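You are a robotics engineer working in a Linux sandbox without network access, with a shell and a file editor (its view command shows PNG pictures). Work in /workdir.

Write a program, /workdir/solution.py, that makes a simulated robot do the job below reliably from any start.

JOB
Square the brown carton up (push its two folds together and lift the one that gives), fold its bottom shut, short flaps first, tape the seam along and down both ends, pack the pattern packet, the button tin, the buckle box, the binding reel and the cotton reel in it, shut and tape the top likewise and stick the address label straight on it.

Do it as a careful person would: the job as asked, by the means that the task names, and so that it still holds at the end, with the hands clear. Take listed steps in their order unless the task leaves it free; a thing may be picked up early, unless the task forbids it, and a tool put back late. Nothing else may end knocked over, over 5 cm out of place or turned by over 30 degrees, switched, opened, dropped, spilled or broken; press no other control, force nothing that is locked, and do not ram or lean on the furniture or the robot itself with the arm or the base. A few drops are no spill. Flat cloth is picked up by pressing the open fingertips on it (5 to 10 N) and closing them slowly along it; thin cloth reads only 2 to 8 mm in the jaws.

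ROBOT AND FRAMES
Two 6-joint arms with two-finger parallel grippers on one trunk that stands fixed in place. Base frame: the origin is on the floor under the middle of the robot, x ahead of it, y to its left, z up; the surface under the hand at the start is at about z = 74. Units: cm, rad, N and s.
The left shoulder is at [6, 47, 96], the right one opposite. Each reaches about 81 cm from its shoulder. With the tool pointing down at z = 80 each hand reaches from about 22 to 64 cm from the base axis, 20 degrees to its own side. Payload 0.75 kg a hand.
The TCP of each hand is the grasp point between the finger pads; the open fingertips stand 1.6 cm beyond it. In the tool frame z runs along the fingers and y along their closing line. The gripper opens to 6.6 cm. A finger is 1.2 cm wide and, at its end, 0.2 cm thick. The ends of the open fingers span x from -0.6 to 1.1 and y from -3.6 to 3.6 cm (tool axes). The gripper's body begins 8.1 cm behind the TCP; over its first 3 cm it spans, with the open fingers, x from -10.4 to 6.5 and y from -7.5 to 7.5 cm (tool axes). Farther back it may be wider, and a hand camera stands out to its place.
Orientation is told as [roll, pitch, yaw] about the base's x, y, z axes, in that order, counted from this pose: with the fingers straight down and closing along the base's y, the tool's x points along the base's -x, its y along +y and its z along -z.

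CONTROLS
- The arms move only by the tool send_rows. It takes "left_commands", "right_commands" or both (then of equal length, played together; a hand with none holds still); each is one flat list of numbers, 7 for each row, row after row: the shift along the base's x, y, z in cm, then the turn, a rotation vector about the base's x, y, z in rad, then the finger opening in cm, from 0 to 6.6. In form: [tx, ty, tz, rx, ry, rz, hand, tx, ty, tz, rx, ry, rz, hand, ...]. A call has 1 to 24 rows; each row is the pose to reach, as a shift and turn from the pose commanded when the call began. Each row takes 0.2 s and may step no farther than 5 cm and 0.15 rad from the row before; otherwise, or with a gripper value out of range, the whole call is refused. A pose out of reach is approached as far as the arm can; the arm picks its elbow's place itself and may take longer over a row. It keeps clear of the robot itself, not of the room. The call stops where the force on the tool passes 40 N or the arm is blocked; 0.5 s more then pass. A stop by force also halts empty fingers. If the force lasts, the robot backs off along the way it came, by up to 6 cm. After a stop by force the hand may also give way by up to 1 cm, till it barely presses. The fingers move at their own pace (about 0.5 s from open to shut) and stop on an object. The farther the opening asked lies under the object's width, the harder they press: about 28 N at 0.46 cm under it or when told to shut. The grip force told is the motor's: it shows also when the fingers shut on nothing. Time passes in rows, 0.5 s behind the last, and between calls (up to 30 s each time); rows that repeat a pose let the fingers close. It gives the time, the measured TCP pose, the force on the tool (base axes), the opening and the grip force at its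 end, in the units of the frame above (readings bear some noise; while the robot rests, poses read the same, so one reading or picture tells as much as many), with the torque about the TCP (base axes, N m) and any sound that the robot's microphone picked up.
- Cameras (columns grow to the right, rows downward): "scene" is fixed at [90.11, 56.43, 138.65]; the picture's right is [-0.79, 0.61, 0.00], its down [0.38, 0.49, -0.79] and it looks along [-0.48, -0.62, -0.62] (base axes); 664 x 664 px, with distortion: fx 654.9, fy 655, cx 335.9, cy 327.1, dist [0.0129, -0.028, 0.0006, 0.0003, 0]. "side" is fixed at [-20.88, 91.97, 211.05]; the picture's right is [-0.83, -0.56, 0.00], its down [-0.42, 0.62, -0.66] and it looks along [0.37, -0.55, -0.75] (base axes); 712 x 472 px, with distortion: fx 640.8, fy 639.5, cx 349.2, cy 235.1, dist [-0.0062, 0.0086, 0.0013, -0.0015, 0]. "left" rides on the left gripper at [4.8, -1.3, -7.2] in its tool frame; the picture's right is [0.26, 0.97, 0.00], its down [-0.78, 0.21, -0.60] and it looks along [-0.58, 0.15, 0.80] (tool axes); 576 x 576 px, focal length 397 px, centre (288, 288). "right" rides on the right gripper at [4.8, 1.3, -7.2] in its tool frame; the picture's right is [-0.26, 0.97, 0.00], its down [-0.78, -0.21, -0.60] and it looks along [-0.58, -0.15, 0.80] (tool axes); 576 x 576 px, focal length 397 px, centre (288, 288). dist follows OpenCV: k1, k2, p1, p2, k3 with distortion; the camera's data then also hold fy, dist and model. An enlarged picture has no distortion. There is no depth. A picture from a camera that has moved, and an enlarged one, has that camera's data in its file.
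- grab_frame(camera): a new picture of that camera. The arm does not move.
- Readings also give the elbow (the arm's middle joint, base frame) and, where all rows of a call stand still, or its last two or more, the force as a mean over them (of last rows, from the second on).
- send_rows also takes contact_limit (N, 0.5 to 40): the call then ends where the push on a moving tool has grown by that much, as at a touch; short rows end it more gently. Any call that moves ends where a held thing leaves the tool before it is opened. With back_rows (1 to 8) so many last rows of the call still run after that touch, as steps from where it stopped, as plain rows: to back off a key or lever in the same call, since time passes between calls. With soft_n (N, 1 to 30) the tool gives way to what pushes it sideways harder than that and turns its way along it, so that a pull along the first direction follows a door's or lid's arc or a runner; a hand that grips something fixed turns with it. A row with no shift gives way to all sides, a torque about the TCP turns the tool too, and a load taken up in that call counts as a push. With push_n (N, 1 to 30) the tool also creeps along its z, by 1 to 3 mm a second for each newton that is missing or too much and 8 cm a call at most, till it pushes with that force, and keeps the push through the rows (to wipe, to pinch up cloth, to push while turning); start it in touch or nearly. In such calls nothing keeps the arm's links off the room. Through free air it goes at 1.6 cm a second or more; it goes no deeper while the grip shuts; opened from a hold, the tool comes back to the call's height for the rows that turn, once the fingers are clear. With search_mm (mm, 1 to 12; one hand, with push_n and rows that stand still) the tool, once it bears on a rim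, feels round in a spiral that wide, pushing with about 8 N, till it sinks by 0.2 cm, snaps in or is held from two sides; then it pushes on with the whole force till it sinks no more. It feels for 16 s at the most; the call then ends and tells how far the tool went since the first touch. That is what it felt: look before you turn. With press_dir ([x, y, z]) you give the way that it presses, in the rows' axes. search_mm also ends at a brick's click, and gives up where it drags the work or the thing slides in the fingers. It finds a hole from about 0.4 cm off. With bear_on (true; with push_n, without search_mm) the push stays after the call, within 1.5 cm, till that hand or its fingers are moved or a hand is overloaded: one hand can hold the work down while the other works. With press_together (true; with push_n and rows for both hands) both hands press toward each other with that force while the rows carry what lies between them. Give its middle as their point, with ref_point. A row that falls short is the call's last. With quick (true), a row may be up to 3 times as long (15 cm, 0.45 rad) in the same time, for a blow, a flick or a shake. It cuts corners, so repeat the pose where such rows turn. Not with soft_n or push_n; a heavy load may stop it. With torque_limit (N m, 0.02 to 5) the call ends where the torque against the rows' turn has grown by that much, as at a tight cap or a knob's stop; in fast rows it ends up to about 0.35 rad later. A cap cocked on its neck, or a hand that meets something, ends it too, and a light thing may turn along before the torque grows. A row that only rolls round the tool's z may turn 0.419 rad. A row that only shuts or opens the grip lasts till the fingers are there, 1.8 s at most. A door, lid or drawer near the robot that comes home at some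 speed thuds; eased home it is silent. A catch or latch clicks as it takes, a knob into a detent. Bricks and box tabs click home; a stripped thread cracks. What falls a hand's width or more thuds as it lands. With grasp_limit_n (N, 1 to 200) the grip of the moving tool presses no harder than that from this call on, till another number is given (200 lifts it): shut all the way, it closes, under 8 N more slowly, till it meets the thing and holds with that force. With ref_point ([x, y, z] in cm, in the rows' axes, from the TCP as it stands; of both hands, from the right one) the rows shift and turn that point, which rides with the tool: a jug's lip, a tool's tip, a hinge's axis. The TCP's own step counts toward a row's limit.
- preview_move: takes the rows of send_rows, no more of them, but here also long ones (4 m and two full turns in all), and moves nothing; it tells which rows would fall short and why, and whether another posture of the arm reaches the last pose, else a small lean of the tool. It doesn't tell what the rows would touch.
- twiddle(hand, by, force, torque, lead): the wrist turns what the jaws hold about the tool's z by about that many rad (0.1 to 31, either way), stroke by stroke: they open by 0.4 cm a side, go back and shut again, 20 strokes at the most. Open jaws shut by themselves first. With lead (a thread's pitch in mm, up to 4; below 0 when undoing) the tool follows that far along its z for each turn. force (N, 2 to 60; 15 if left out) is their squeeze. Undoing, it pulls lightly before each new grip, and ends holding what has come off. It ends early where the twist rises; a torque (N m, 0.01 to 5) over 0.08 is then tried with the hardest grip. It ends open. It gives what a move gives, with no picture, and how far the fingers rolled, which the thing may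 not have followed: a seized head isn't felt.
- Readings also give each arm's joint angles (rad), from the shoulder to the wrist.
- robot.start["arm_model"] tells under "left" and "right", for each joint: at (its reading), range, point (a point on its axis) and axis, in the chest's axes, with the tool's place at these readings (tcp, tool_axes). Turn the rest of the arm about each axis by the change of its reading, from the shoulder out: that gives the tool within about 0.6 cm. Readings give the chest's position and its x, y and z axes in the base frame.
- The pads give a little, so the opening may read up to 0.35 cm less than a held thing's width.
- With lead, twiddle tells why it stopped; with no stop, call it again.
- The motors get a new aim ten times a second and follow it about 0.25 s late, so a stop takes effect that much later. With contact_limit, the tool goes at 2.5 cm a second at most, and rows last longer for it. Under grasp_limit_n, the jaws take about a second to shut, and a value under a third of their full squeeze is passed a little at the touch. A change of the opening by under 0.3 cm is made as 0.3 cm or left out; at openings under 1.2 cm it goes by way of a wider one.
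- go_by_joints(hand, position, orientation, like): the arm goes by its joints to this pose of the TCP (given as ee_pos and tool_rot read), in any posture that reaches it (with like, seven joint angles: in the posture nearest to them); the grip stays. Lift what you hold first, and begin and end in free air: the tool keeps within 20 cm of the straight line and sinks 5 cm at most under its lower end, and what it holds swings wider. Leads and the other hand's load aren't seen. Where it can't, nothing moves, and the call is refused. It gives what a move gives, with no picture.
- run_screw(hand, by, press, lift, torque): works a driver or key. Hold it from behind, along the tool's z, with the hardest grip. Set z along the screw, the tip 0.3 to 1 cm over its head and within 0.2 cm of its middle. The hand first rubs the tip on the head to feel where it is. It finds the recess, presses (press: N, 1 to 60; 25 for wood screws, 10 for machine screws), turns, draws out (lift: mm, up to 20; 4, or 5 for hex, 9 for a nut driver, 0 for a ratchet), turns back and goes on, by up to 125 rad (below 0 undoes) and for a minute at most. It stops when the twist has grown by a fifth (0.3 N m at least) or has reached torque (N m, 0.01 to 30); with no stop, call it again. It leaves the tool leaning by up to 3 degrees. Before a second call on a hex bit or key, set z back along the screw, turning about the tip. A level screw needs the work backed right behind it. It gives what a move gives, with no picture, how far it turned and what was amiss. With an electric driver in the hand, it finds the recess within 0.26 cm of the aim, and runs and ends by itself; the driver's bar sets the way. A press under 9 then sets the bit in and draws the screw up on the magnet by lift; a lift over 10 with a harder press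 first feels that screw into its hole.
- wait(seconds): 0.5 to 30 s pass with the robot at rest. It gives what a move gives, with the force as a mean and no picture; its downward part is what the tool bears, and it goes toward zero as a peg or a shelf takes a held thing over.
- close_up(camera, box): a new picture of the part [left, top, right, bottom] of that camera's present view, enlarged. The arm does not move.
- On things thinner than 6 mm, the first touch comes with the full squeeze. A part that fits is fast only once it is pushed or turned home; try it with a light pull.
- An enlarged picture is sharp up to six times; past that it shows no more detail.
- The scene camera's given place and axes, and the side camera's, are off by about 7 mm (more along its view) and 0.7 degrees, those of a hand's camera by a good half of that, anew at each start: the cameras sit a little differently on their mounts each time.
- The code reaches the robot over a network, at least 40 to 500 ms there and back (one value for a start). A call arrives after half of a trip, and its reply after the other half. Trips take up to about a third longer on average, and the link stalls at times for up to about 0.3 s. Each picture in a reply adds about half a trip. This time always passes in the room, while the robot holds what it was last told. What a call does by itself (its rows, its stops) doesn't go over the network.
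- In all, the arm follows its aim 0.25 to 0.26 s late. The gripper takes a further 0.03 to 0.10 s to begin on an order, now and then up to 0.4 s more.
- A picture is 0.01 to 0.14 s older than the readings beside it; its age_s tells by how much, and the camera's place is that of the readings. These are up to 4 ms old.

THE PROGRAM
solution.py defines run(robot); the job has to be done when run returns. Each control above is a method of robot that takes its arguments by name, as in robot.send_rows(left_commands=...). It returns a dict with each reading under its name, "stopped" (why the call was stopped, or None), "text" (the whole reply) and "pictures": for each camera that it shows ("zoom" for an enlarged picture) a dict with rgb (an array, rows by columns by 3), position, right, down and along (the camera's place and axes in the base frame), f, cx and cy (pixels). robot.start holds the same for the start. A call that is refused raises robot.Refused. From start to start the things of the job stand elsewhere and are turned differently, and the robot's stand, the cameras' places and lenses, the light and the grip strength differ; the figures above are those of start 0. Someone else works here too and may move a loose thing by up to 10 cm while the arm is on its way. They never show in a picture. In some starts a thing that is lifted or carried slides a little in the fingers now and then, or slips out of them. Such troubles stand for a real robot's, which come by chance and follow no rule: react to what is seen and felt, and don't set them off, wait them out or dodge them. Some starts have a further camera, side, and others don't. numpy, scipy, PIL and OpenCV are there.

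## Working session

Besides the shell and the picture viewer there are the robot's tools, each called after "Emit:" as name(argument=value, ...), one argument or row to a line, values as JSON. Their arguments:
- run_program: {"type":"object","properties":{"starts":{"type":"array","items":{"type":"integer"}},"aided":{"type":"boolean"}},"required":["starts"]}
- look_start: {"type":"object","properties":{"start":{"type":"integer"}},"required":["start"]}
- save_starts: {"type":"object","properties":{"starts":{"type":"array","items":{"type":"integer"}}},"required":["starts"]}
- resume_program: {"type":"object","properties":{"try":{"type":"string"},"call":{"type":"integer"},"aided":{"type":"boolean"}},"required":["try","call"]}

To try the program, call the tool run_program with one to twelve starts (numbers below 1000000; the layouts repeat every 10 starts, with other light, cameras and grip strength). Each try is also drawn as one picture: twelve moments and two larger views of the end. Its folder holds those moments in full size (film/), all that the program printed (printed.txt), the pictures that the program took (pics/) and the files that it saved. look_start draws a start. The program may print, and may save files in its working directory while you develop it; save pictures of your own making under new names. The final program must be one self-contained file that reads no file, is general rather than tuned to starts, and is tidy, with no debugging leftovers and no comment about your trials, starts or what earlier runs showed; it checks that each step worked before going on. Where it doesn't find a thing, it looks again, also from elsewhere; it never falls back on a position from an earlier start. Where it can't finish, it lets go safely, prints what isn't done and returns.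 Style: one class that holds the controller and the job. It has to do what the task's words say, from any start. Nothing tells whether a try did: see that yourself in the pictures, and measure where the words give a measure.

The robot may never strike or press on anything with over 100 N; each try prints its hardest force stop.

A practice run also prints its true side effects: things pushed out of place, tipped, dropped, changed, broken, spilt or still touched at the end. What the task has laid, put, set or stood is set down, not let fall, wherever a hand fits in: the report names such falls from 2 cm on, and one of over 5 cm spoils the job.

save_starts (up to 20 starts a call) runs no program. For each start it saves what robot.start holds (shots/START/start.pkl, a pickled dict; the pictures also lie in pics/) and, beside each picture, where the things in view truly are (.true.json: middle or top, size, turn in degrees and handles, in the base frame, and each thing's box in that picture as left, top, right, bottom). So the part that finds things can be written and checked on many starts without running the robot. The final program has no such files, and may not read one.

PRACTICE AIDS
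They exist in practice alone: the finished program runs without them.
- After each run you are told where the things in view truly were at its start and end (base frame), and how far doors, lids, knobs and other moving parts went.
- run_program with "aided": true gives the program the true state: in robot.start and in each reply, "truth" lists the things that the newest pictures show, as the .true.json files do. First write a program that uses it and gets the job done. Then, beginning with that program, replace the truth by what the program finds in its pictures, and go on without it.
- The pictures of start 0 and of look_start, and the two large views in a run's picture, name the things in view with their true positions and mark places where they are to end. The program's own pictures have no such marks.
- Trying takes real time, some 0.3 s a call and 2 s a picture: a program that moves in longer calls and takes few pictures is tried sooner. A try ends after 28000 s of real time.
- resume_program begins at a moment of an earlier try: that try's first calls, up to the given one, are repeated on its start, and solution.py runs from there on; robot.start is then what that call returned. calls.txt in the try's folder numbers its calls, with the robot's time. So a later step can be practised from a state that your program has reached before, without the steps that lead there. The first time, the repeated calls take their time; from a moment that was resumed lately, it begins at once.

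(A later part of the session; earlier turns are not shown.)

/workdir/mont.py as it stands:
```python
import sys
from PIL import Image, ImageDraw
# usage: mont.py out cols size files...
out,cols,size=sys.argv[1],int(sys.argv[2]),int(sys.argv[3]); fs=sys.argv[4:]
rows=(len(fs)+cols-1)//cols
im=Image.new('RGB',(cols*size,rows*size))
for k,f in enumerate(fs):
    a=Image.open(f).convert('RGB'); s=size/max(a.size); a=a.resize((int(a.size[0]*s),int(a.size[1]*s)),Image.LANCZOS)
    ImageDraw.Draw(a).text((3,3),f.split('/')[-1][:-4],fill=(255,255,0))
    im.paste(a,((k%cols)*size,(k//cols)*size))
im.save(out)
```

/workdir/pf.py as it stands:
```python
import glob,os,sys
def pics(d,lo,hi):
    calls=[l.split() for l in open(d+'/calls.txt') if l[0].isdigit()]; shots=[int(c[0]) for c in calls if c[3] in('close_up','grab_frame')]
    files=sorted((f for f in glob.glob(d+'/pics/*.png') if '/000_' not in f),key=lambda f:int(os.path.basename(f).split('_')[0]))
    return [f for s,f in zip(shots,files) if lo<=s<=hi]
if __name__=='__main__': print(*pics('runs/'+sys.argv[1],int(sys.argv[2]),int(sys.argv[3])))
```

```bash
cd /workdir && cat lg.sh; ls runs/079_start245; for s in 245 247 250; do echo "== $s"; ./lg.sh $s | grep -A40 "DROP"  | cut -c1-220 | head -34; done; for s in 233 246 252 254 258 259 261; do echo "== $s"; ./lg.sh $s | grep -E "DROP|draw|gun gap" | cut -c1-200; done
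```

```text
#!/bin/bash
# logs of the newest run; optional start number
n=$(ls runs | tail -1 | cut -d_ -f1); for d in runs/${n}_start${1:-*}; do echo "# $d"; sed 's/array//g; s/  */ /g; s/\[ /[/g; s/ \]/]/g; s/\. / /g; s/\.\]/]/g; s/-0 /0 /g' $d/log.txt; done
calls.txt
film
film.png
fit_0050.jpg
fit_0054.jpg
fit_0073.jpg
fit_0082.jpg
fit_0087.jpg
fit_0097.jpg
fit_0101.jpg
fit_0106.jpg
fit_0116.jpg
fit_0121.jpg
fit_0128.jpg
fit_0139.jpg
fit_0143.jpg
fit_0147.jpg
fit_0163.jpg
fit_0177.jpg
fit_0182.jpg
fit_0194.jpg
fit_0208.jpg
fit_0213.jpg
fit_0228.jpg
fit_0244.jpg
fit_0249.jpg
log.txt
pics
printed.txt
solution.py
state_0000.pkl
state_0041.pkl
state_0082.pkl
state_0139.pkl
views.pkl
== 245
#150 DROP right row 7/10 tips [45.3 -28.8 90.4]
#157 search tape gun [52 -25.5 50] 0.38
#159 search tape gun [52 -25.5 50] 0.72
#163 fit [52.1 -25.2 52.3 78.1] v3 0.06 L64 gun err[-0.2 0.3 0.3] tilt 0/0 yaw 51.0
 !! #167 draw_gun_back:1390 stopped in row 1 (right hand): the force on the tool passed its limit at 62 N (the reading
 !! #168 draw_gun_back:1391 stopped in row 4 (right hand): the force on the tool passed its limit at 60 N (the reading
#173 search tape gun [52 -25.5 50] 0.40
#177 fit [52.1 -25.1 52.4 78] v3 0.05 L64 gun err[-0.2 0.4 0.2] tilt 0/0 yaw 51.0
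#182 fit [52.4 -25.1 52.3 77.7] v3 0.09 L44 gun err[0 0.2 -0.1] tilt 0/0 yaw 51.0
 !! #183 take_gun:1426 stopped in row 2 (right hand): the force on the tool passed its limit at 52 N (the reading
#184 gun gap 0.0 q [0.2 0.5 2.1 1.8 0.5 0.7]
#190 search tape gun [52 -25.5 50] 0.44
#194 fit [52.2 -25.1 52.3 78.1] v3 0.04 L66 gun err[-0.2 0.3 0.3] tilt 0/0 yaw 51.0
 !! #198 draw_gun_back:1390 stopped in row 1 (right hand): the force on the tool passed its limit at 64 N (the reading
 !! #199 draw_gun_back:1391 stopped in row 4 (right hand): the force on the tool passed its limit at 51 N (the reading
#204 search tape gun [52 -25.5 50] 0.41
#208 fit [52.2 -25.1 52.4 78] v3 0.05 L64 gun err[-0.2 0.3 0.2] tilt 0/0 yaw 51.0
#213 fit [52.4 -25.2 52.1 77.9] v3 0.05 L45 gun err[-0.2 0.2 0.1] tilt 0/0 yaw 51.0
 !! #214 take_gun:1426 stopped in row 2 (right hand): the force on the tool passed its limit at 51 N (the reading
#215 gun gap 0.0 q [0.2 0.5 2.1 1.8 0.5 0.7]
#221 search tape gun [52.5 -25.5 50] 0.39
#223 search tape gun [52 -25 50] 0.86
#228 fit [52.4 -25.1 52.3 78] v3 0.05 L64 gun err[-0.1 0.4 0.2] tilt 0/0 yaw 51.0
 !! #232 draw_gun_back:1390 stopped in row 1 (right hand): the force on the tool passed its limit at 66 N (the reading
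 !! #233 draw_gun_back:1391 stopped in row 4 (right hand): the force on the tool passed its limit at 58 N (the reading
#238 search tape gun [52.5 -25.5 50] 0.40
#240 search tape gun [52 -25.5 50] 0.75
#244 fit [52.3 -25.1 52.3 78.1] v3 0.05 L64 gun err[-0.2 0.3 0.3] tilt 0/0 yaw 51.0
#249 fit [52.4 -25.1 52.7 78] v3 0.07 L50 gun err[-0.2 0.3 0.2] tilt 0/0 yaw 51.0
 !! #250 take_gun:1426 stopped in row 2 (right hand): the force on the tool passed its limit at 51 N (the reading
#251 gun gap 0.0 q [0.2 0.5 2.1 1.8 0.5 0.7]
#257 search tape gun [52.5 -25 50] 0.38
#259 search tape gun [52 -25 50] 0.85
TROUBLE tape the bottom RuntimeError("the tape gun's handle is not caught") ['tape:1591', 'take_gun:1439']
== 247
#148 DROP right row 7/10 tips [40.9 -37.5 90.3]
#155 search tape gun [48 -34.5 40] 0.42
#159 fit [48.5 -34.6 42.2 78] v3 0.02 L98 gun err[-0.4 0.3 0.2] tilt 0/0 yaw 41.0
 !! #162 draw_gun_back:1389 stopped in row 4 (right hand): the force on the tool passed its limit at 48 N (the reading
 !! #163 draw_gun_back:1391 stopped in row 3 (right hand): the force on the tool passed its limit at 48 N (the reading
#168 search tape gun [48 -34.5 40] 0.43
#172 fit [48.5 -34.6 42.2 78] v3 0.03 L98 gun err[-0.4 0.3 0.2] tilt 0/0 yaw 41.0
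 !! #174 take_gun:1424 stopped in row 1 (right hand): the force on the tool passed its limit at 40 N (the reading
#177 fit [48.5 -34.6 42 78] v3 0.05 L78 gun err[-0.4 0.3 0.2] tilt 0/0 yaw 41.0
 !! #178 take_gun:1426 stopped in row 3 (right hand): the force on the tool passed its limit at 44 N (the reading
#179 gun gap 0.0 q [-0.1 0.4 2.3 2 0.6 0.4]
#185 search tape gun [48.5 -35 35] 0.46
#189 fit [48.5 -34.6 42.2 78] v3 0.04 L90 gun err[-0.4 0.3 0.2] tilt 0/0 yaw 41.0
 !! #192 draw_gun_back:1389 stopped in row 4 (right hand): the force on the tool passed its limit at 49 N (the reading
 !! #193 draw_gun_back:1391 stopped in row 3 (right hand): the force on the tool passed its limit at 62 N (the reading
#198 search tape gun [48.5 -35 35] 0.47
#202 fit [48.5 -34.6 42.2 78] v3 0.04 L93 gun err[-0.4 0.3 0.2] tilt 0/0 yaw 41.0
 !! #204 take_gun:1424 stopped in row 1 (right hand): the force on the tool passed its limit at 42 N (the reading
#207 fit [48.5 -34.6 42 78] v3 0.04 L80 gun err[-0.4 0.3 0.2] tilt 0/0 yaw 41.0
 !! #208 take_gun:1426 stopped in row 3 (right hand): the force on the tool passed its limit at 45 N (the reading
#209 gun gap 0.0 q [0 0.4 2.3 2 0.6 0.4]
#215 search tape gun [48.5 -35 35] 0.47
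#219 fit [48.6 -34.6 42.3 78] v3 0.05 L91 gun err[-0.4 0.2 0.2] tilt 0/0 yaw 41.0
 !! #222 draw_gun_back:1389 stopped in row 4 (right hand): the force on the tool passed its limit at 49 N (the reading
 !! #223 draw_gun_back:1391 stopped in row 3 (right hand): the force on the tool passed its limit at 58 N (the reading
#228 search tape gun [48.5 -35 35] 0.47
#232 fit [48.6 -34.6 42.3 78] v3 0.04 L91 gun err[-0.4 0.2 0.2] tilt 0/0 yaw 41.0
 !! #234 take_gun:1424 stopped in row 1 (right hand): the force on the tool passed its limit at 40 N (the reading
#237 fit [48.6 -34.7 42.4 77.9] v3 0.04 L78 gun err[-0.4 0.2 0.1] tilt 0/0 yaw 41.0
 !! #238 take_gun:1426 stopped in row 3 (right hand): the force on the tool passed its limit at 45 N (the reading
#239 gun gap 0.0 q [0 0.4 2.3 2 0.6 0.5]
#245 search tape gun [48.5 -35 35] 0.48
TROUBLE tape the bottom RuntimeError("the tape gun's handle is not caught") ['tape:1591', 'take_gun:1439']
== 250
#144 DROP right row 8/10 tips [43.8 -42.6 90.5]
#151 search tape gun [50.5 -39.5 40] 0.67
#155 fit [50 -39.1 45.2 78] v3 0.05 L82 gun err[-0.5 0.2 0.2] tilt 0/0 yaw 43.0
 !! #158 draw_gun_back:1389 stopped in row 4 (right hand): the force on the tool passed its limit at 45 N (the reading
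 !! #159 draw_gun_back:1391 stopped in row 3 (right hand): the force on the tool passed its limit at 46 N (the reading
#164 search tape gun [50.5 -40 40] 0.62
#168 fit [50 -39.1 45 78] v3 0.05 L81 gun err[-0.5 0.2 0.2] tilt 0/0 yaw 43.0
#173 fit [50.1 -39.1 45.7 78] v3 0.05 L71 gun err[-0.5 0.2 0.2] tilt 0/0 yaw 43.0
 !! #174 take_gun:1426 stopped in row 2 (right hand): the force on the tool passed its limit at 46 N (the reading
#175 gun gap 0.0 q [-0.2 0.4 2.2 1.7 0.7 0.6]
#181 search tape gun [50.5 -40 40] 0.59
#185 fit [50 -39.1 44.9 78] v3 0.05 L82 gun err[-0.5 0.2 0.2] tilt 0/0 yaw 43.0
 !! #189 draw_gun_back:1390 stopped in row 1 (right hand): the force on the tool passed its limit at 68 N (the reading
 !! #190 draw_gun_back:1391 stopped in row 4 (right hand): the force on the tool passed its limit at 55 N (the reading
#195 search tape gun [50.5 -40 40] 0.58
#199 fit [50 -39.1 44.8 78] v3 0.05 L82 gun err[-0.5 0.2 0.2] tilt 0/0 yaw 43.0
#204 fit [50.1 -39.1 45.2 78] v3 0.06 L73 gun err[-0.4 0.2 0.2] tilt 0/0 yaw 43.0
 !! #205 take_gun:1426 stopped in row 2 (right hand): the force on the tool passed its limit at 49 N (the reading
#206 gun gap 0.0 q [-0.2 0.4 2.2 1.7 0.7 0.6]
#212 search tape gun [50 -39.5 45] 0.60
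#216 fit [50 -39.2 44.9 78] v3 0.07 L82 gun err[-0.5 0.1 0.2] tilt 0/0 yaw 43.0
 !! #219 draw_gun_back:1389 stopped in row 4 (right hand): the force on the tool passed its limit at 44 N (the reading
 !! #220 draw_gun_back:1391 stopped in row 4 (right hand): the force on the tool passed its limit at 61 N (the reading
#225 search tape gun [50 -39.5 45] 0.65
#229 fit [50 -39.2 44.8 78] v3 0.06 L81 gun err[-0.5 0.1 0.2] tilt 0/0 yaw 43.0
#234 fit [50.1 -39.2 45.5 78] v3 0.07 L67 gun err[-0.5 0.2 0.2] tilt 0/0 yaw 43.0
 !! #235 take_gun:1426 stopped in row 2 (right hand): the force on the tool passed its limit at 46 N (the reading
#236 gun gap 0.0 q [-0.2 0.4 2.2 1.6 0.7 0.6]
#242 search tape gun [50 -39.5 45] 0.67
TROUBLE tape the bottom RuntimeError("the tape gun's handle is not caught") ['tape:1591', 'take_gun:1439']
== 233
#145 gun gap 2.16 q [0.4 0.4 2.6 -2.9 0.6 -0.1]
#146 DROP right row 7/10 tips [41.6 -35.4 90.5]
#165 gun gap 2.16 q [0.6 0.4 2.6 -2.4 0.7 -0.2]
== 246
#177 gun gap 2.19 q [0.4 0.5 2.3 -2.9 0.4 -0.1]
#178 DROP right row 7/10 tips [48.8 -30.4 90.4]
#199 gun gap 2.19 q [0.3 0.5 2.2 2.8 0.4 0.2]
== 252
#145 gun gap 2.18 q [0.8 0.4 2.5 -2.3 0.6 -0.2]
#146 DROP right row 8/10 tips [38.2 -28.2 90.2]
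#164 gun gap 2.17 q [0.9 0.4 2.5 -1.9 0.7 -0.3]
== 254
#149 gun gap 2.17 q [0.4 0.4 2.6 -2.9 0.6 -0.1]
#150 DROP right row 7/10 tips [42.9 -36.3 90.5]
#169 gun gap 2.17 q [0.4 0.4 2.5 -2.8 0.6 -0.1]
== 258
#148 gun gap 2.18 q [0.7 0.4 2.5 -2.6 0.6 -0.2]
#149 DROP right row 7/10 tips [40.3 -29 90.5]
#167 gun gap 2.18 q [0.6 0.4 2.5 -2.8 0.5 -0.1]
== 259
#148 gun gap 2.19 q [0 0.4 2.7 2.9 0.7 0]
#149 DROP right row 7/10 tips [40 -44.4 90.2]
#167 gun gap 2.21 q [0 0.4 2.7 3 0.8 0]
== 261
#151 gun gap 2.2 q [0.3 0.4 2.5 -2.9 0.6 -0.1]
#152 DROP right row 7/10 tips [45.4 -39.6 90.6]
#171 gun gap 2.2 q [0.2 0.4 2.5 -2.9 0.6 -0.1]
```

```bash
cd /workdir && python3 pf.py 079_start245 160 169; python3 pf.py 079_start247 157 164; sed -n 160,170p runs/079_start245/calls.txt | cut -c1-400; cat src/00_head.py
```

```text
runs/079_start245/pics/192_right.png runs/079_start245/pics/193_zoom.png runs/079_start245/pics/194_zoom.png
runs/079_start247/pics/187_right.png runs/079_start247/pics/188_zoom.png runs/079_start247/pics/189_zoom.png
160 273.0 s send_rows
161 273.1 s grab_frame
162 273.2 s close_up
163 273.4 s close_up
164 278.9 s send_rows
165 281.3 s send_rows
166 282.8 s send_rows
167 283.7 s send_rows
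168 284.9 s send_rows
169 286.7 s send_rows
170 287.5 s go_by_joints
"""Square a flat carton, tape its bottom, pack it, tape its top and label it, with two arms."""
import re
from collections import namedtuple
from contextlib import suppress
from types import SimpleNamespace

import cv2
import numpy as np
from scipy.ndimage import map_coordinates
from scipy.optimize import least_squares
from scipy.spatial.distance import cdist
from scipy.spatial.transform import Rotation

HANDS = ("left", "right")
UP = np.array([0.0, 0.0, 1.0])
# The tool's axes where roll, pitch and yaw read zero.
DOWNWARD = np.diag([-1.0, 1.0, -1.0])
# The table's height, and how high things stand on it.
TABLE, CLUTTER = 74.0, 8.5

# Arm: shoulder places, link lengths (cm), joint ranges (rad) and joint stiffness (N m / rad).
SHOULDER = {"left": np.array([6.0, 47.0, 96.0]), "right": np.array([6.0, -47.0, 96.0])}
MIRROR = {"left": -1.0, "right": 1.0}
UPPER_ARM, FOREARM, HAND, ELBOW_OFFSET = 30.594, 30.0, 19.97, np.arctan2(6, 30)
JOINT_RANGE = np.array([[-3.054, 3.054], [-1.815, 1.2217], [0.035, 3.1067],
                        [-3.054, 3.054], [-1.8326, 2.199], [-3.054, 3.054]])
STIFFNESS = np.array([76.0, 150.0, 230.0, 65.0, 100.0, 15.0])
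# Droop of each joint (mrad) for a cm of lever of elbow, wrist, hand and hand camera.
WEIGHT = np.array([[0, 0, 0, 0], [0.172, 0.349, 0.37, -0.09], [0, 0.283, 0, 0],
                   [0, 0, 0.97, -0.04], [0, 0, 0.72, -0.19], [0, 0, 0, 0.48]])
# Friction of each joint: a fixed part (mrad), and a share of its droop.
FRICTION = np.array([[4.8, 2.1, 2.0, 3.2, 2.6, 6.3], [0, 0.53, 0.88, 0.07, 0.11, 0]])
# The fingertips: how far they are beyond the TCP, their middle and half width along the tool's x, and two openings.
TIP, MIDDLE, EDGE, OPEN, SPREAD = 1.6, 0.39, 0.49, 6.6, 5.0
# A finger's faces near its end: where they lie in the tool's x and, from the opening, in its y, and how they slope.
FINGER_X, FINGER_Y = [(-0.1, -0.4), (0.88, 0.19)], [(0, 0.12), (0.15, 0.47)]
# How far the six joints (degrees), a hand camera's place (cm) and its axes (degrees) may be from what is read.
ARM_SPREAD = [1.3, 0.7, 0.7, 3, 1.5, 3, 0.35, 0.35, 0.35, 0.4, 0.4, 0.4]

# Points that outline a hand, in tool axes from the TCP.
OUTLINE = np.array([(x, side * y, z) for side in (-1, 1) for x, y, z in [
    (0, 3.6, 1.6), (0, 0.5, 1.6), (1.8, 4.5, -3), (-1.8, 4.5, -3),
    (2.8, 7.5, -8.1), (-2.8, 7.5, -8.1), (2.8, 7.5, -12), (-2.8, 7.5, -12),
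    (6.5, 2.3, -6.5), (6.5, 2.3, -9), (-7, 2.2, -9), (-10.4, 2.2, -10), (-10.4, 2.2, -14),
    (3.5, 3.5, -16), (-3.5, 3.5, -16), (3.5, 3.5, -23), (-3.5, 3.5, -23)]])

# Carton, between its creases.
LONG, WIDE, HIGH, FLAP, CARD, SLOT = 22.0, 15.0, 10.1, 7.5, 0.35, 0.7
# How far the long flaps stay bent outward while the carton is packed.
SPLAY = 18

# Tape gun, in its own axes: x from handle to roller, z along the roller.
ROLLER, ROLLER_RADIUS, HANDLE = np.array([14.25, -5.0, 0.0]), 1.15, np.array([-5.2, -1.7, 0.0])
ROLL, ROLL_RADIUS = np.array([3.7, 0.6, 0.0]), 5.35
GUN_OUTLINE = np.array([(x, y, z) for z in (-2.9, 2.9)
                        for x, y in [(15.4, -6.2), (15.4, -2.5), (8, 5), (3.7, 6.3), (-2, 3), (-15.3, -1.7)]])

# The goods: their size, where they are gripped (from their middle), their place in the carton (along it and above its
# floor) and the lean of the hand there.
Good = namedtuple("Good", "size grip place level lean")
GOODS = {"pattern packet": Good((13.0, 5.6, 2.0), -1.2, 2.2, 0.0, 6),
         "button tin": Good((5.4, 5.4, 2.4), 0.0, -1.3, 2.0, 10),
         "buckle box": Good((5.6, 4.0, 2.2), 0.0, 4.9, 2.0, -5),
         "binding reel": Good((5.2, 5.2, 2.2), 0.0, -0.7, 4.4, 10),
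         "cotton reel": Good((3.6, 3.6, 5.0), 0.0, -7.2, 0.0, 30)}
# The boards that the goods lie on; the label's size, and its height on the feeder.
BOARD = TABLE + 0.9
LABEL, FEEDER = (11.4, 7.6, 0.02), TABLE + 8.4


def vec(*values):
    return np.array(values, float)


def unit(v):
    return np.asarray(v, float) / np.linalg.norm(v)


def sind(a):
    return np.sin(np.radians(a))


def cosd(a):
    return np.cos(np.radians(a))


def heading(a):
    """The level unit vector at an azimuth in degrees."""
    return vec(cosd(a), sind(a), 0)


def azimuth(v):
    return np.degrees(np.arctan2(v[1], v[0]))


def rotation(rotvec):
    return Rotation.from_rotvec(rotvec).as_matrix()


def turn(axis, degrees):
    return rotation(unit(axis) * np.radians(degrees))


def rotvec(R):
    return Rotation.from_matrix(R).as_rotvec()


def tool_axes(z, y):
    """Tool axes with the fingers along z and their closing line as near to y as it gets."""
    z = unit(z)
    y = unit(y - z * (y @ z))
    return np.column_stack([np.cross(y, z), y, z])


def about_y(a):
    c, s = np.cos(a), np.sin(a)
    return np.array([[c, 0, s], [0, 1, 0], [-s, 0, c]])


def about_z(a):
    c, s = np.cos(a), np.sin(a)
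    return np.array([[c, -s, 0], [s, c, 0], [0, 0, 1]])


def forward(hand, q):
    """The TCP's place and axes at the six joint angles q."""
    m = MIRROR[hand]
    waist = about_z(m * q[0])
    fore = waist @ about_y(q[1] + q[2])
    R = fore @ about_z(m * q[3]) @ about_y(q[4]) @ about_z(m * q[5])
    upper = waist @ about_y(q[1] + ELBOW_OFFSET)
    return SHOULDER[hand] + upper[:, 2] * UPPER_ARM + fore[:, 2] * FOREARM + R[:, 2] * HAND, R


def stretch(hand, p, R):
    """How far the wrist is from the shoulder with the tool at this pose."""
    return np.linalg.norm(p - R[:, 2] * HAND - SHOULDER[hand])


def postures(hand, p, R):
    """The two sets of joint angles that reach a pose, or come nearest to it."""
    m = MIRROR[hand]
    w = p - R[:, 2] * HAND - SHOULDER[hand]
    waist = np.arctan2(w[1], w[0])
    bend = np.arccos(np.clip((w @ w - UPPER_ARM ** 2 - FOREARM ** 2) / (2 * UPPER_ARM * FOREARM), -1, 0.95))
    lift = (np.arctan2(np.hypot(w[0], w[1]), w[2])
            - np.arctan2(FOREARM * np.sin(bend), UPPER_ARM + FOREARM * np.cos(bend)))
    M = (about_z(waist) @ about_y(lift + bend)).T @ R
    roll, pitch, spin = np.arctan2(M[1, 2], M[0, 2]), np.arccos(np.clip(M[2, 2], -1, 1)), np.arctan2(M[2, 1], -M[2, 0])
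    arm = [m * waist, lift - ELBOW_OFFSET, bend + ELBOW_OFFSET]
    return (vec(*arm, m * roll, pitch, m * spin),
            vec(*arm, m * (roll - np.copysign(np.pi, roll)), -pitch, m * (spin - np.copysign(np.pi, spin))))


def room(q):
    """The least distance of a joint from the end of its range."""
    return min((q - JOINT_RANGE[:, 0]).min(), (JOINT_RANGE[:, 1] - q).min())


def nearest_posture(hand, p, R, near):
    return min(postures(hand, p, R), key=lambda q: np.abs(q - near).sum())


def yielding(hand, q):
    """The joints' droop under the arm's weight, and their give for a force and a torque (N, N cm) at the TCP."""
    def marks(q):
        p, R = forward(hand, q)
        spin = R @ axes.T
        return vec(*p, spin[2, 1], spin[0, 2], spin[1, 0],
                   UPPER_ARM * np.cos(q[1] + ELBOW_OFFSET), p[2] - R[2, 2] * HAND, R[2, 2] * 10, R[2, 0] * 10)

    axes = forward(hand, q)[1]
    slopes = (np.array([marks(q + 1e-5 * e) for e in np.eye(6)]) - marks(q)) / 1e-5
    return -(slopes[:, 6:] * WEIGHT).sum(axis=1) / 1000, slopes[:, :6] / STIFFNESS[:, None] / 100


def wrench(force, lever=np.zeros(3)):
    """A force that acts at `lever` from the TCP, with its torque."""
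    return vec(*force, *np.cross(lever, force))


def at_tip(point, R, edge=0.0, side=0.0):
    """The TCP pose that puts the fingertips' middle at a point, or a spot beside it along the tool's x and y."""
    return point - R @ vec(MIDDLE + edge, side, TIP), R
```

```bash
cd /workdir && python3 mont.py v/m.png 3 600 runs/079_start245/pics/192_right.png runs/079_start245/pics/193_zoom.png runs/079_start245/pics/194_zoom.png runs/079_start247/pics/187_right.png runs/079_start247/pics/188_zoom.png runs/079_start247/pics/189_zoom.png; ls runs/079_start245/film; ./lg.sh 245 | grep "!!" | head -3 | cut -c1-600; cat src/10_motion.py
```

```text
00_0s.png
01_21s.png
02_44s.png
03_73s.png
04_101s.png
05_122s.png
06_161s.png
07_191s.png
08_239s.png
09_298s.png
10_352s.png
11_414s.png
 !! #167 draw_gun_back:1390 stopped in row 1 (right hand): the force on the tool passed its limit at 62 N (the reading
 !! #168 draw_gun_back:1391 stopped in row 4 (right hand): the force on the tool passed its limit at 60 N (the reading
 !! #183 take_gun:1426 stopped in row 2 (right hand): the force on the tool passed its limit at 52 N (the reading

class Packer:
    """The controller and the job."""

    def __init__(self, robot):
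        self.robot = robot
        self.reply = robot.start
        self.sent, self.aim, self.planned, self.push, self.load = {}, {}, {}, {}, {}
        self.slip, self.offset = ({h: np.zeros(6) for h in HANDS} for _ in range(2))
        for h in HANDS:
            self.adopt(h, anew=True)
        self.gap, self.lost, self.picked = {h: OPEN for h in HANDS}, set(), []
        self.blocks = {"stand": (vec(0, 0, 0), heading(0), 18, 70, 84),
                       "far side": (vec(82, 0, 0), heading(0), 18, 35, 101)}
        self.white, self.mount, self.lens = {}, {}, {}
        for camera, picture in robot.start["pictures"].items():
            view = self.seen(camera, picture)
            self.mount[camera] = np.zeros(6)
            self.lens[camera] = SimpleNamespace(origin=view.origin, axes=view.axes, f=view.f,
                                                centre=view.centre, size=view.light.shape[::-1])
        self.fixed = [camera for camera in self.lens if camera not in HANDS]
        self.free = self.rim = self.along = self.shear = self.flaps = None
        self.grasp = self.gun = self.rest = self.taped = self.fallen = None

    # ---------------------------------------------------------------- moving the arms

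    def joints(self, hand):
        """The true joint angles: those that are read, and their offsets."""
        return np.delete(vec(*self.reply[hand + "_joint angles"]), 2) + self.offset[hand]

    def pose(self, hand):
        return forward(hand, self.joints(hand))

    def tips(self, hand, edge=0.0, side=0.0):
        p, R = self.pose(hand)
        return p + R @ vec(MIDDLE + edge, side, TIP)

    def adopt(self, hand, anew=False):
        """Take the measured pose as the aim, so that the next move starts free of strain."""
        q = self.planned[hand] = self.joints(hand)
        self.aim[hand], self.push[hand] = forward(hand, q), np.zeros(6)
        if anew:
            self.sent[hand] = forward(hand, q - self.offset[hand] - 0.87 * yielding(hand, q)[0])

    def order(self, hand, q, force):
        """The pose to ask for so that the soft joints come to rest at q and exert the force."""
        droop, give = yielding(hand, q)
        lead = give @ force - droop
        self.slip[hand] = np.clip(self.slip[hand] + (q - self.planned[hand]) / 0.002, -1, 1)
        self.planned[hand] = q
        lead += 0.9 * self.slip[hand] * (FRICTION[0] / 1000 + FRICTION[1] * np.abs(lead))
        return forward(hand, np.clip(q + lead - self.offset[hand], JOINT_RANGE[:, 0] + 0.01, JOINT_RANGE[:, 1] - 0.01))

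    @staticmethod
    def between(starts, ends, step, angle):
        """Poses on straight lines from each hand's start to its end, as many as the longest way needs."""
        swings = {h: rotvec(ends[h][1] @ starts[h][1].T) for h in ends}
        needs = [max(np.linalg.norm(ends[h][0] - starts[h][0]) / step, np.linalg.norm(swings[h]) / angle) for h in ends]
        count = int(np.ceil(max(1, *needs)))
        return [(f, {h: (starts[h][0] + (ends[h][0] - starts[h][0]) * f, rotation(swings[h] * f) @ starts[h][1])
                     for h in ends})
                for f in np.arange(1, count + 1) / count]

    def send(self, rows, **options):
        """Play rows of (place, axes, opening) for each hand; False if the robot stopped on the way."""
        for first in range(0, len(rows), 24):
            part = rows[first:first + 24]
            commands = {h + "_commands": [float(x) for p, R, gap in (row[h] for row in part)
                                          for x in (*(p - self.sent[h][0]), *rotvec(R @ self.sent[h][1].T), gap)]
                        for h in part[0]}
            self.reply = self.robot.send_rows(**commands, **options)
            short = [int(re.search(r"\d+", why).group()) for name, why in self.reply.items() if "out of reach" in name]
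            for h, (p, R, gap) in part[min(short, default=0) - 1].items():
                self.sent[h], self.gap[h] = (p, R), gap
            if short or self.reply["stopped"]:
                self.lost.update(part[0])
                for h in HANDS if self.reply["stopped"] else part[0]:
                    self.adopt(h, anew=bool(self.reply["stopped"]))
                return False
        return True

    def drive(self, plans, step=4.0, **options):
        """Pass through waypoints of (joint angles, opening, force) in straight lines."""
        rows, last = [], dict(self.sent)
        for points in zip(*plans.values()):
            points = dict(zip(plans, points))
            goals = {h: forward(h, points[h][0]) for h in plans}
            begin = dict(self.planned)
            for f, poses in self.between(self.aim, goals, step, 0.135):
                orders = {h: self.order(h, nearest_posture(h, *poses[h], begin[h] + (q - begin[h]) * f),
                                        self.push[h] + (force - self.push[h]) * f)
                          for h, (q, _, force) in points.items()}
                rows += [{h: (*row[h], points[h][1]) for h in plans}
                         for _, row in self.between(last, orders, 4.95, 0.148)]
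                last = orders
            for h in plans:
                self.aim[h], self.push[h] = goals[h], points[h][2]
        return self.send(rows, **options)

    def waypoint(self, hand, near, p=None, R=None, gap=None, force=None):
        p = self.aim[hand][0] if p is None else p
        R = self.aim[hand][1] if R is None else R
        return (nearest_posture(hand, p, R, near), self.gap[hand] if gap is None else gap,
                np.zeros(6) if force is None else np.pad(force, (0, 6 - len(force))))

    def follow(self, step=4.0, options=None, **paths):
        """Move one or both hands in straight lines through lists of (place, axes[, opening[, force]])."""
        plans = {}
        for h, path in paths.items():
            plans[h], near = [], self.planned[h]
            for goal in path:
                plans[h].append(self.waypoint(h, near, *goal))
                near = plans[h][-1][0]
        return self.drive(plans, step, **(options or {}))

    def move(self, step=4.0, options=None, **goals):
        return self.follow(step, options, **{h: [goal] for h, goal in goals.items()})

    def shifted(self, hand, by, gap=None):
        return self.aim[hand][0] + by, self.aim[hand][1], gap

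    def headroom(self, hand, p, R, margin=2.0, floor=TABLE + CLUTTER):
        """How far a hand at this pose has to rise to be clear of the table and of what stands on it."""
        points = p + np.vstack([OUTLINE, *self.load.get(hand, ())]) @ R.T
        need = floor + margin - points[:, 2].min()
        for centre, way, half_length, half_width, top in self.blocks.values():
            d = points - centre
            over = (np.abs(d @ way) < half_length + margin) & (np.abs(d @ np.cross(UP, way)) < half_width + margin)
            if over.any():
                need = max(need, top + margin - points[over, 2].min())
        return max(need, 0.0)

    def swing(self, rising=True, **goals):
        """Go to poses along straight lines of the joints, rising over what is in the way."""
        for h, goal in goals.items():
            if self.planned[h][4] < 0:
                self.rewind(h, *goal[:2])
            elif h in self.lost:
                self.rewind(h, *self.pose(h))
        plans, parts = {}, np.linspace(0, 1, 41)
        for h, (p, R, *rest) in goals.items():
            q0, q1 = self.planned[h], postures(h, p, R)[0]
            line = [q0 + (q1 - q0) * f for f in parts]
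            poses = [forward(h, q) for q in line]
            need = np.array([self.headroom(h, *pose) for pose in poses]) * rising
            rise = np.maximum((need - 25 * np.abs(parts[:, None] - parts)).max(axis=1), 0)
            path = [q0] + [nearest_posture(h, pose[0] + UP * dz, pose[1], q)
                           for q, pose, dz in zip(line, poses, rise)] + [q1]
            poses = [forward(h, q) for q in path]
            rows = [max(np.linalg.norm(b[0] - a[0]) / 4.2, np.linalg.norm(rotvec(b[1] @ a[1].T)) / 0.128, 1e-6)
                    for a, b in zip(poses, poses[1:])]
            plans[h] = (np.array(path), np.cumsum([0] + rows), rest[0] if rest and rest[0] is not None else self.gap[h])
        count = int(np.ceil(max(rows[-1] for _, rows, _ in plans.values())))
        return self.drive({h: [(vec(*(np.interp(f * rows[-1], rows, joint) for joint in path.T)), gap, np.zeros(6))
                               for f in np.arange(1, count + 1) / count]
                           for h, (path, rows, gap) in plans.items()}, 4.9)

    def rewind(self, hand, p, R, posture=0):
        """Go through free air to a pose, with the wrist bent down (posture 0) or up (1); a long way in two halves."""
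        def go(q):
            q = q - self.offset[hand] - yielding(hand, q)[0]
            p, R = forward(hand, q)
            angles = Rotation.from_matrix(R @ DOWNWARD).as_euler("xyz")
            self.reply = self.robot.go_by_joints(hand=hand, position=p.tolist(), orientation=angles.tolist(),
                                                 like=np.insert(q, 2, 0).tolist())
            self.adopt(hand)
            self.sent[hand] = (p, R)

        start, end = self.joints(hand), postures(hand, p, R)[posture]
        if np.abs(end - start).max() > 1:
            with suppress(self.robot.Refused):
                go((start + end) / 2)
        go(end)
        self.lost.discard(hand)

    def lag(self, hand):
        """From where a hand is to where it should be."""
        return self.aim[hand][0] - self.pose(hand)[0]

    def settle(self, *hands, within=0.25):
        """Correct what the free hands are still off their aims."""
        off = {h: self.lag(h) for h in hands}
        late = [h for h in hands if np.linalg.norm(off[h]) > within]
        for h in late:
            self.sent[h] = (self.sent[h][0] - off[h] * np.interp(np.linalg.norm(off[h]), [0.4, 1.2], [0.7, 1]),
                            self.sent[h][1])
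        if late:
            self.drive({h: [(self.planned[h], self.gap[h], self.push[h])] for h in late})

    def grip(self, hand, gap, **options):
        return self.drive({hand: [(self.planned[hand], gap, self.push[hand])]}, **options)

    def land(self, **goals):
        """Lower the fingertips to rest lightly on the table at these poses."""
        self.move(0.8, **{h: (p - UP * 0.45, R) for h, (p, R) in goals.items()})
        for h in goals:
            self.adopt(h)

    def bear(self, hand, force):
        """Press down on what lies under the fingertips, and go on doing so until the hand is moved."""
        self.send([{hand: (*self.sent[hand], self.gap[hand])}] * 6, push_n=force, press_dir=[0, 0, -1], bear_on=True)
```

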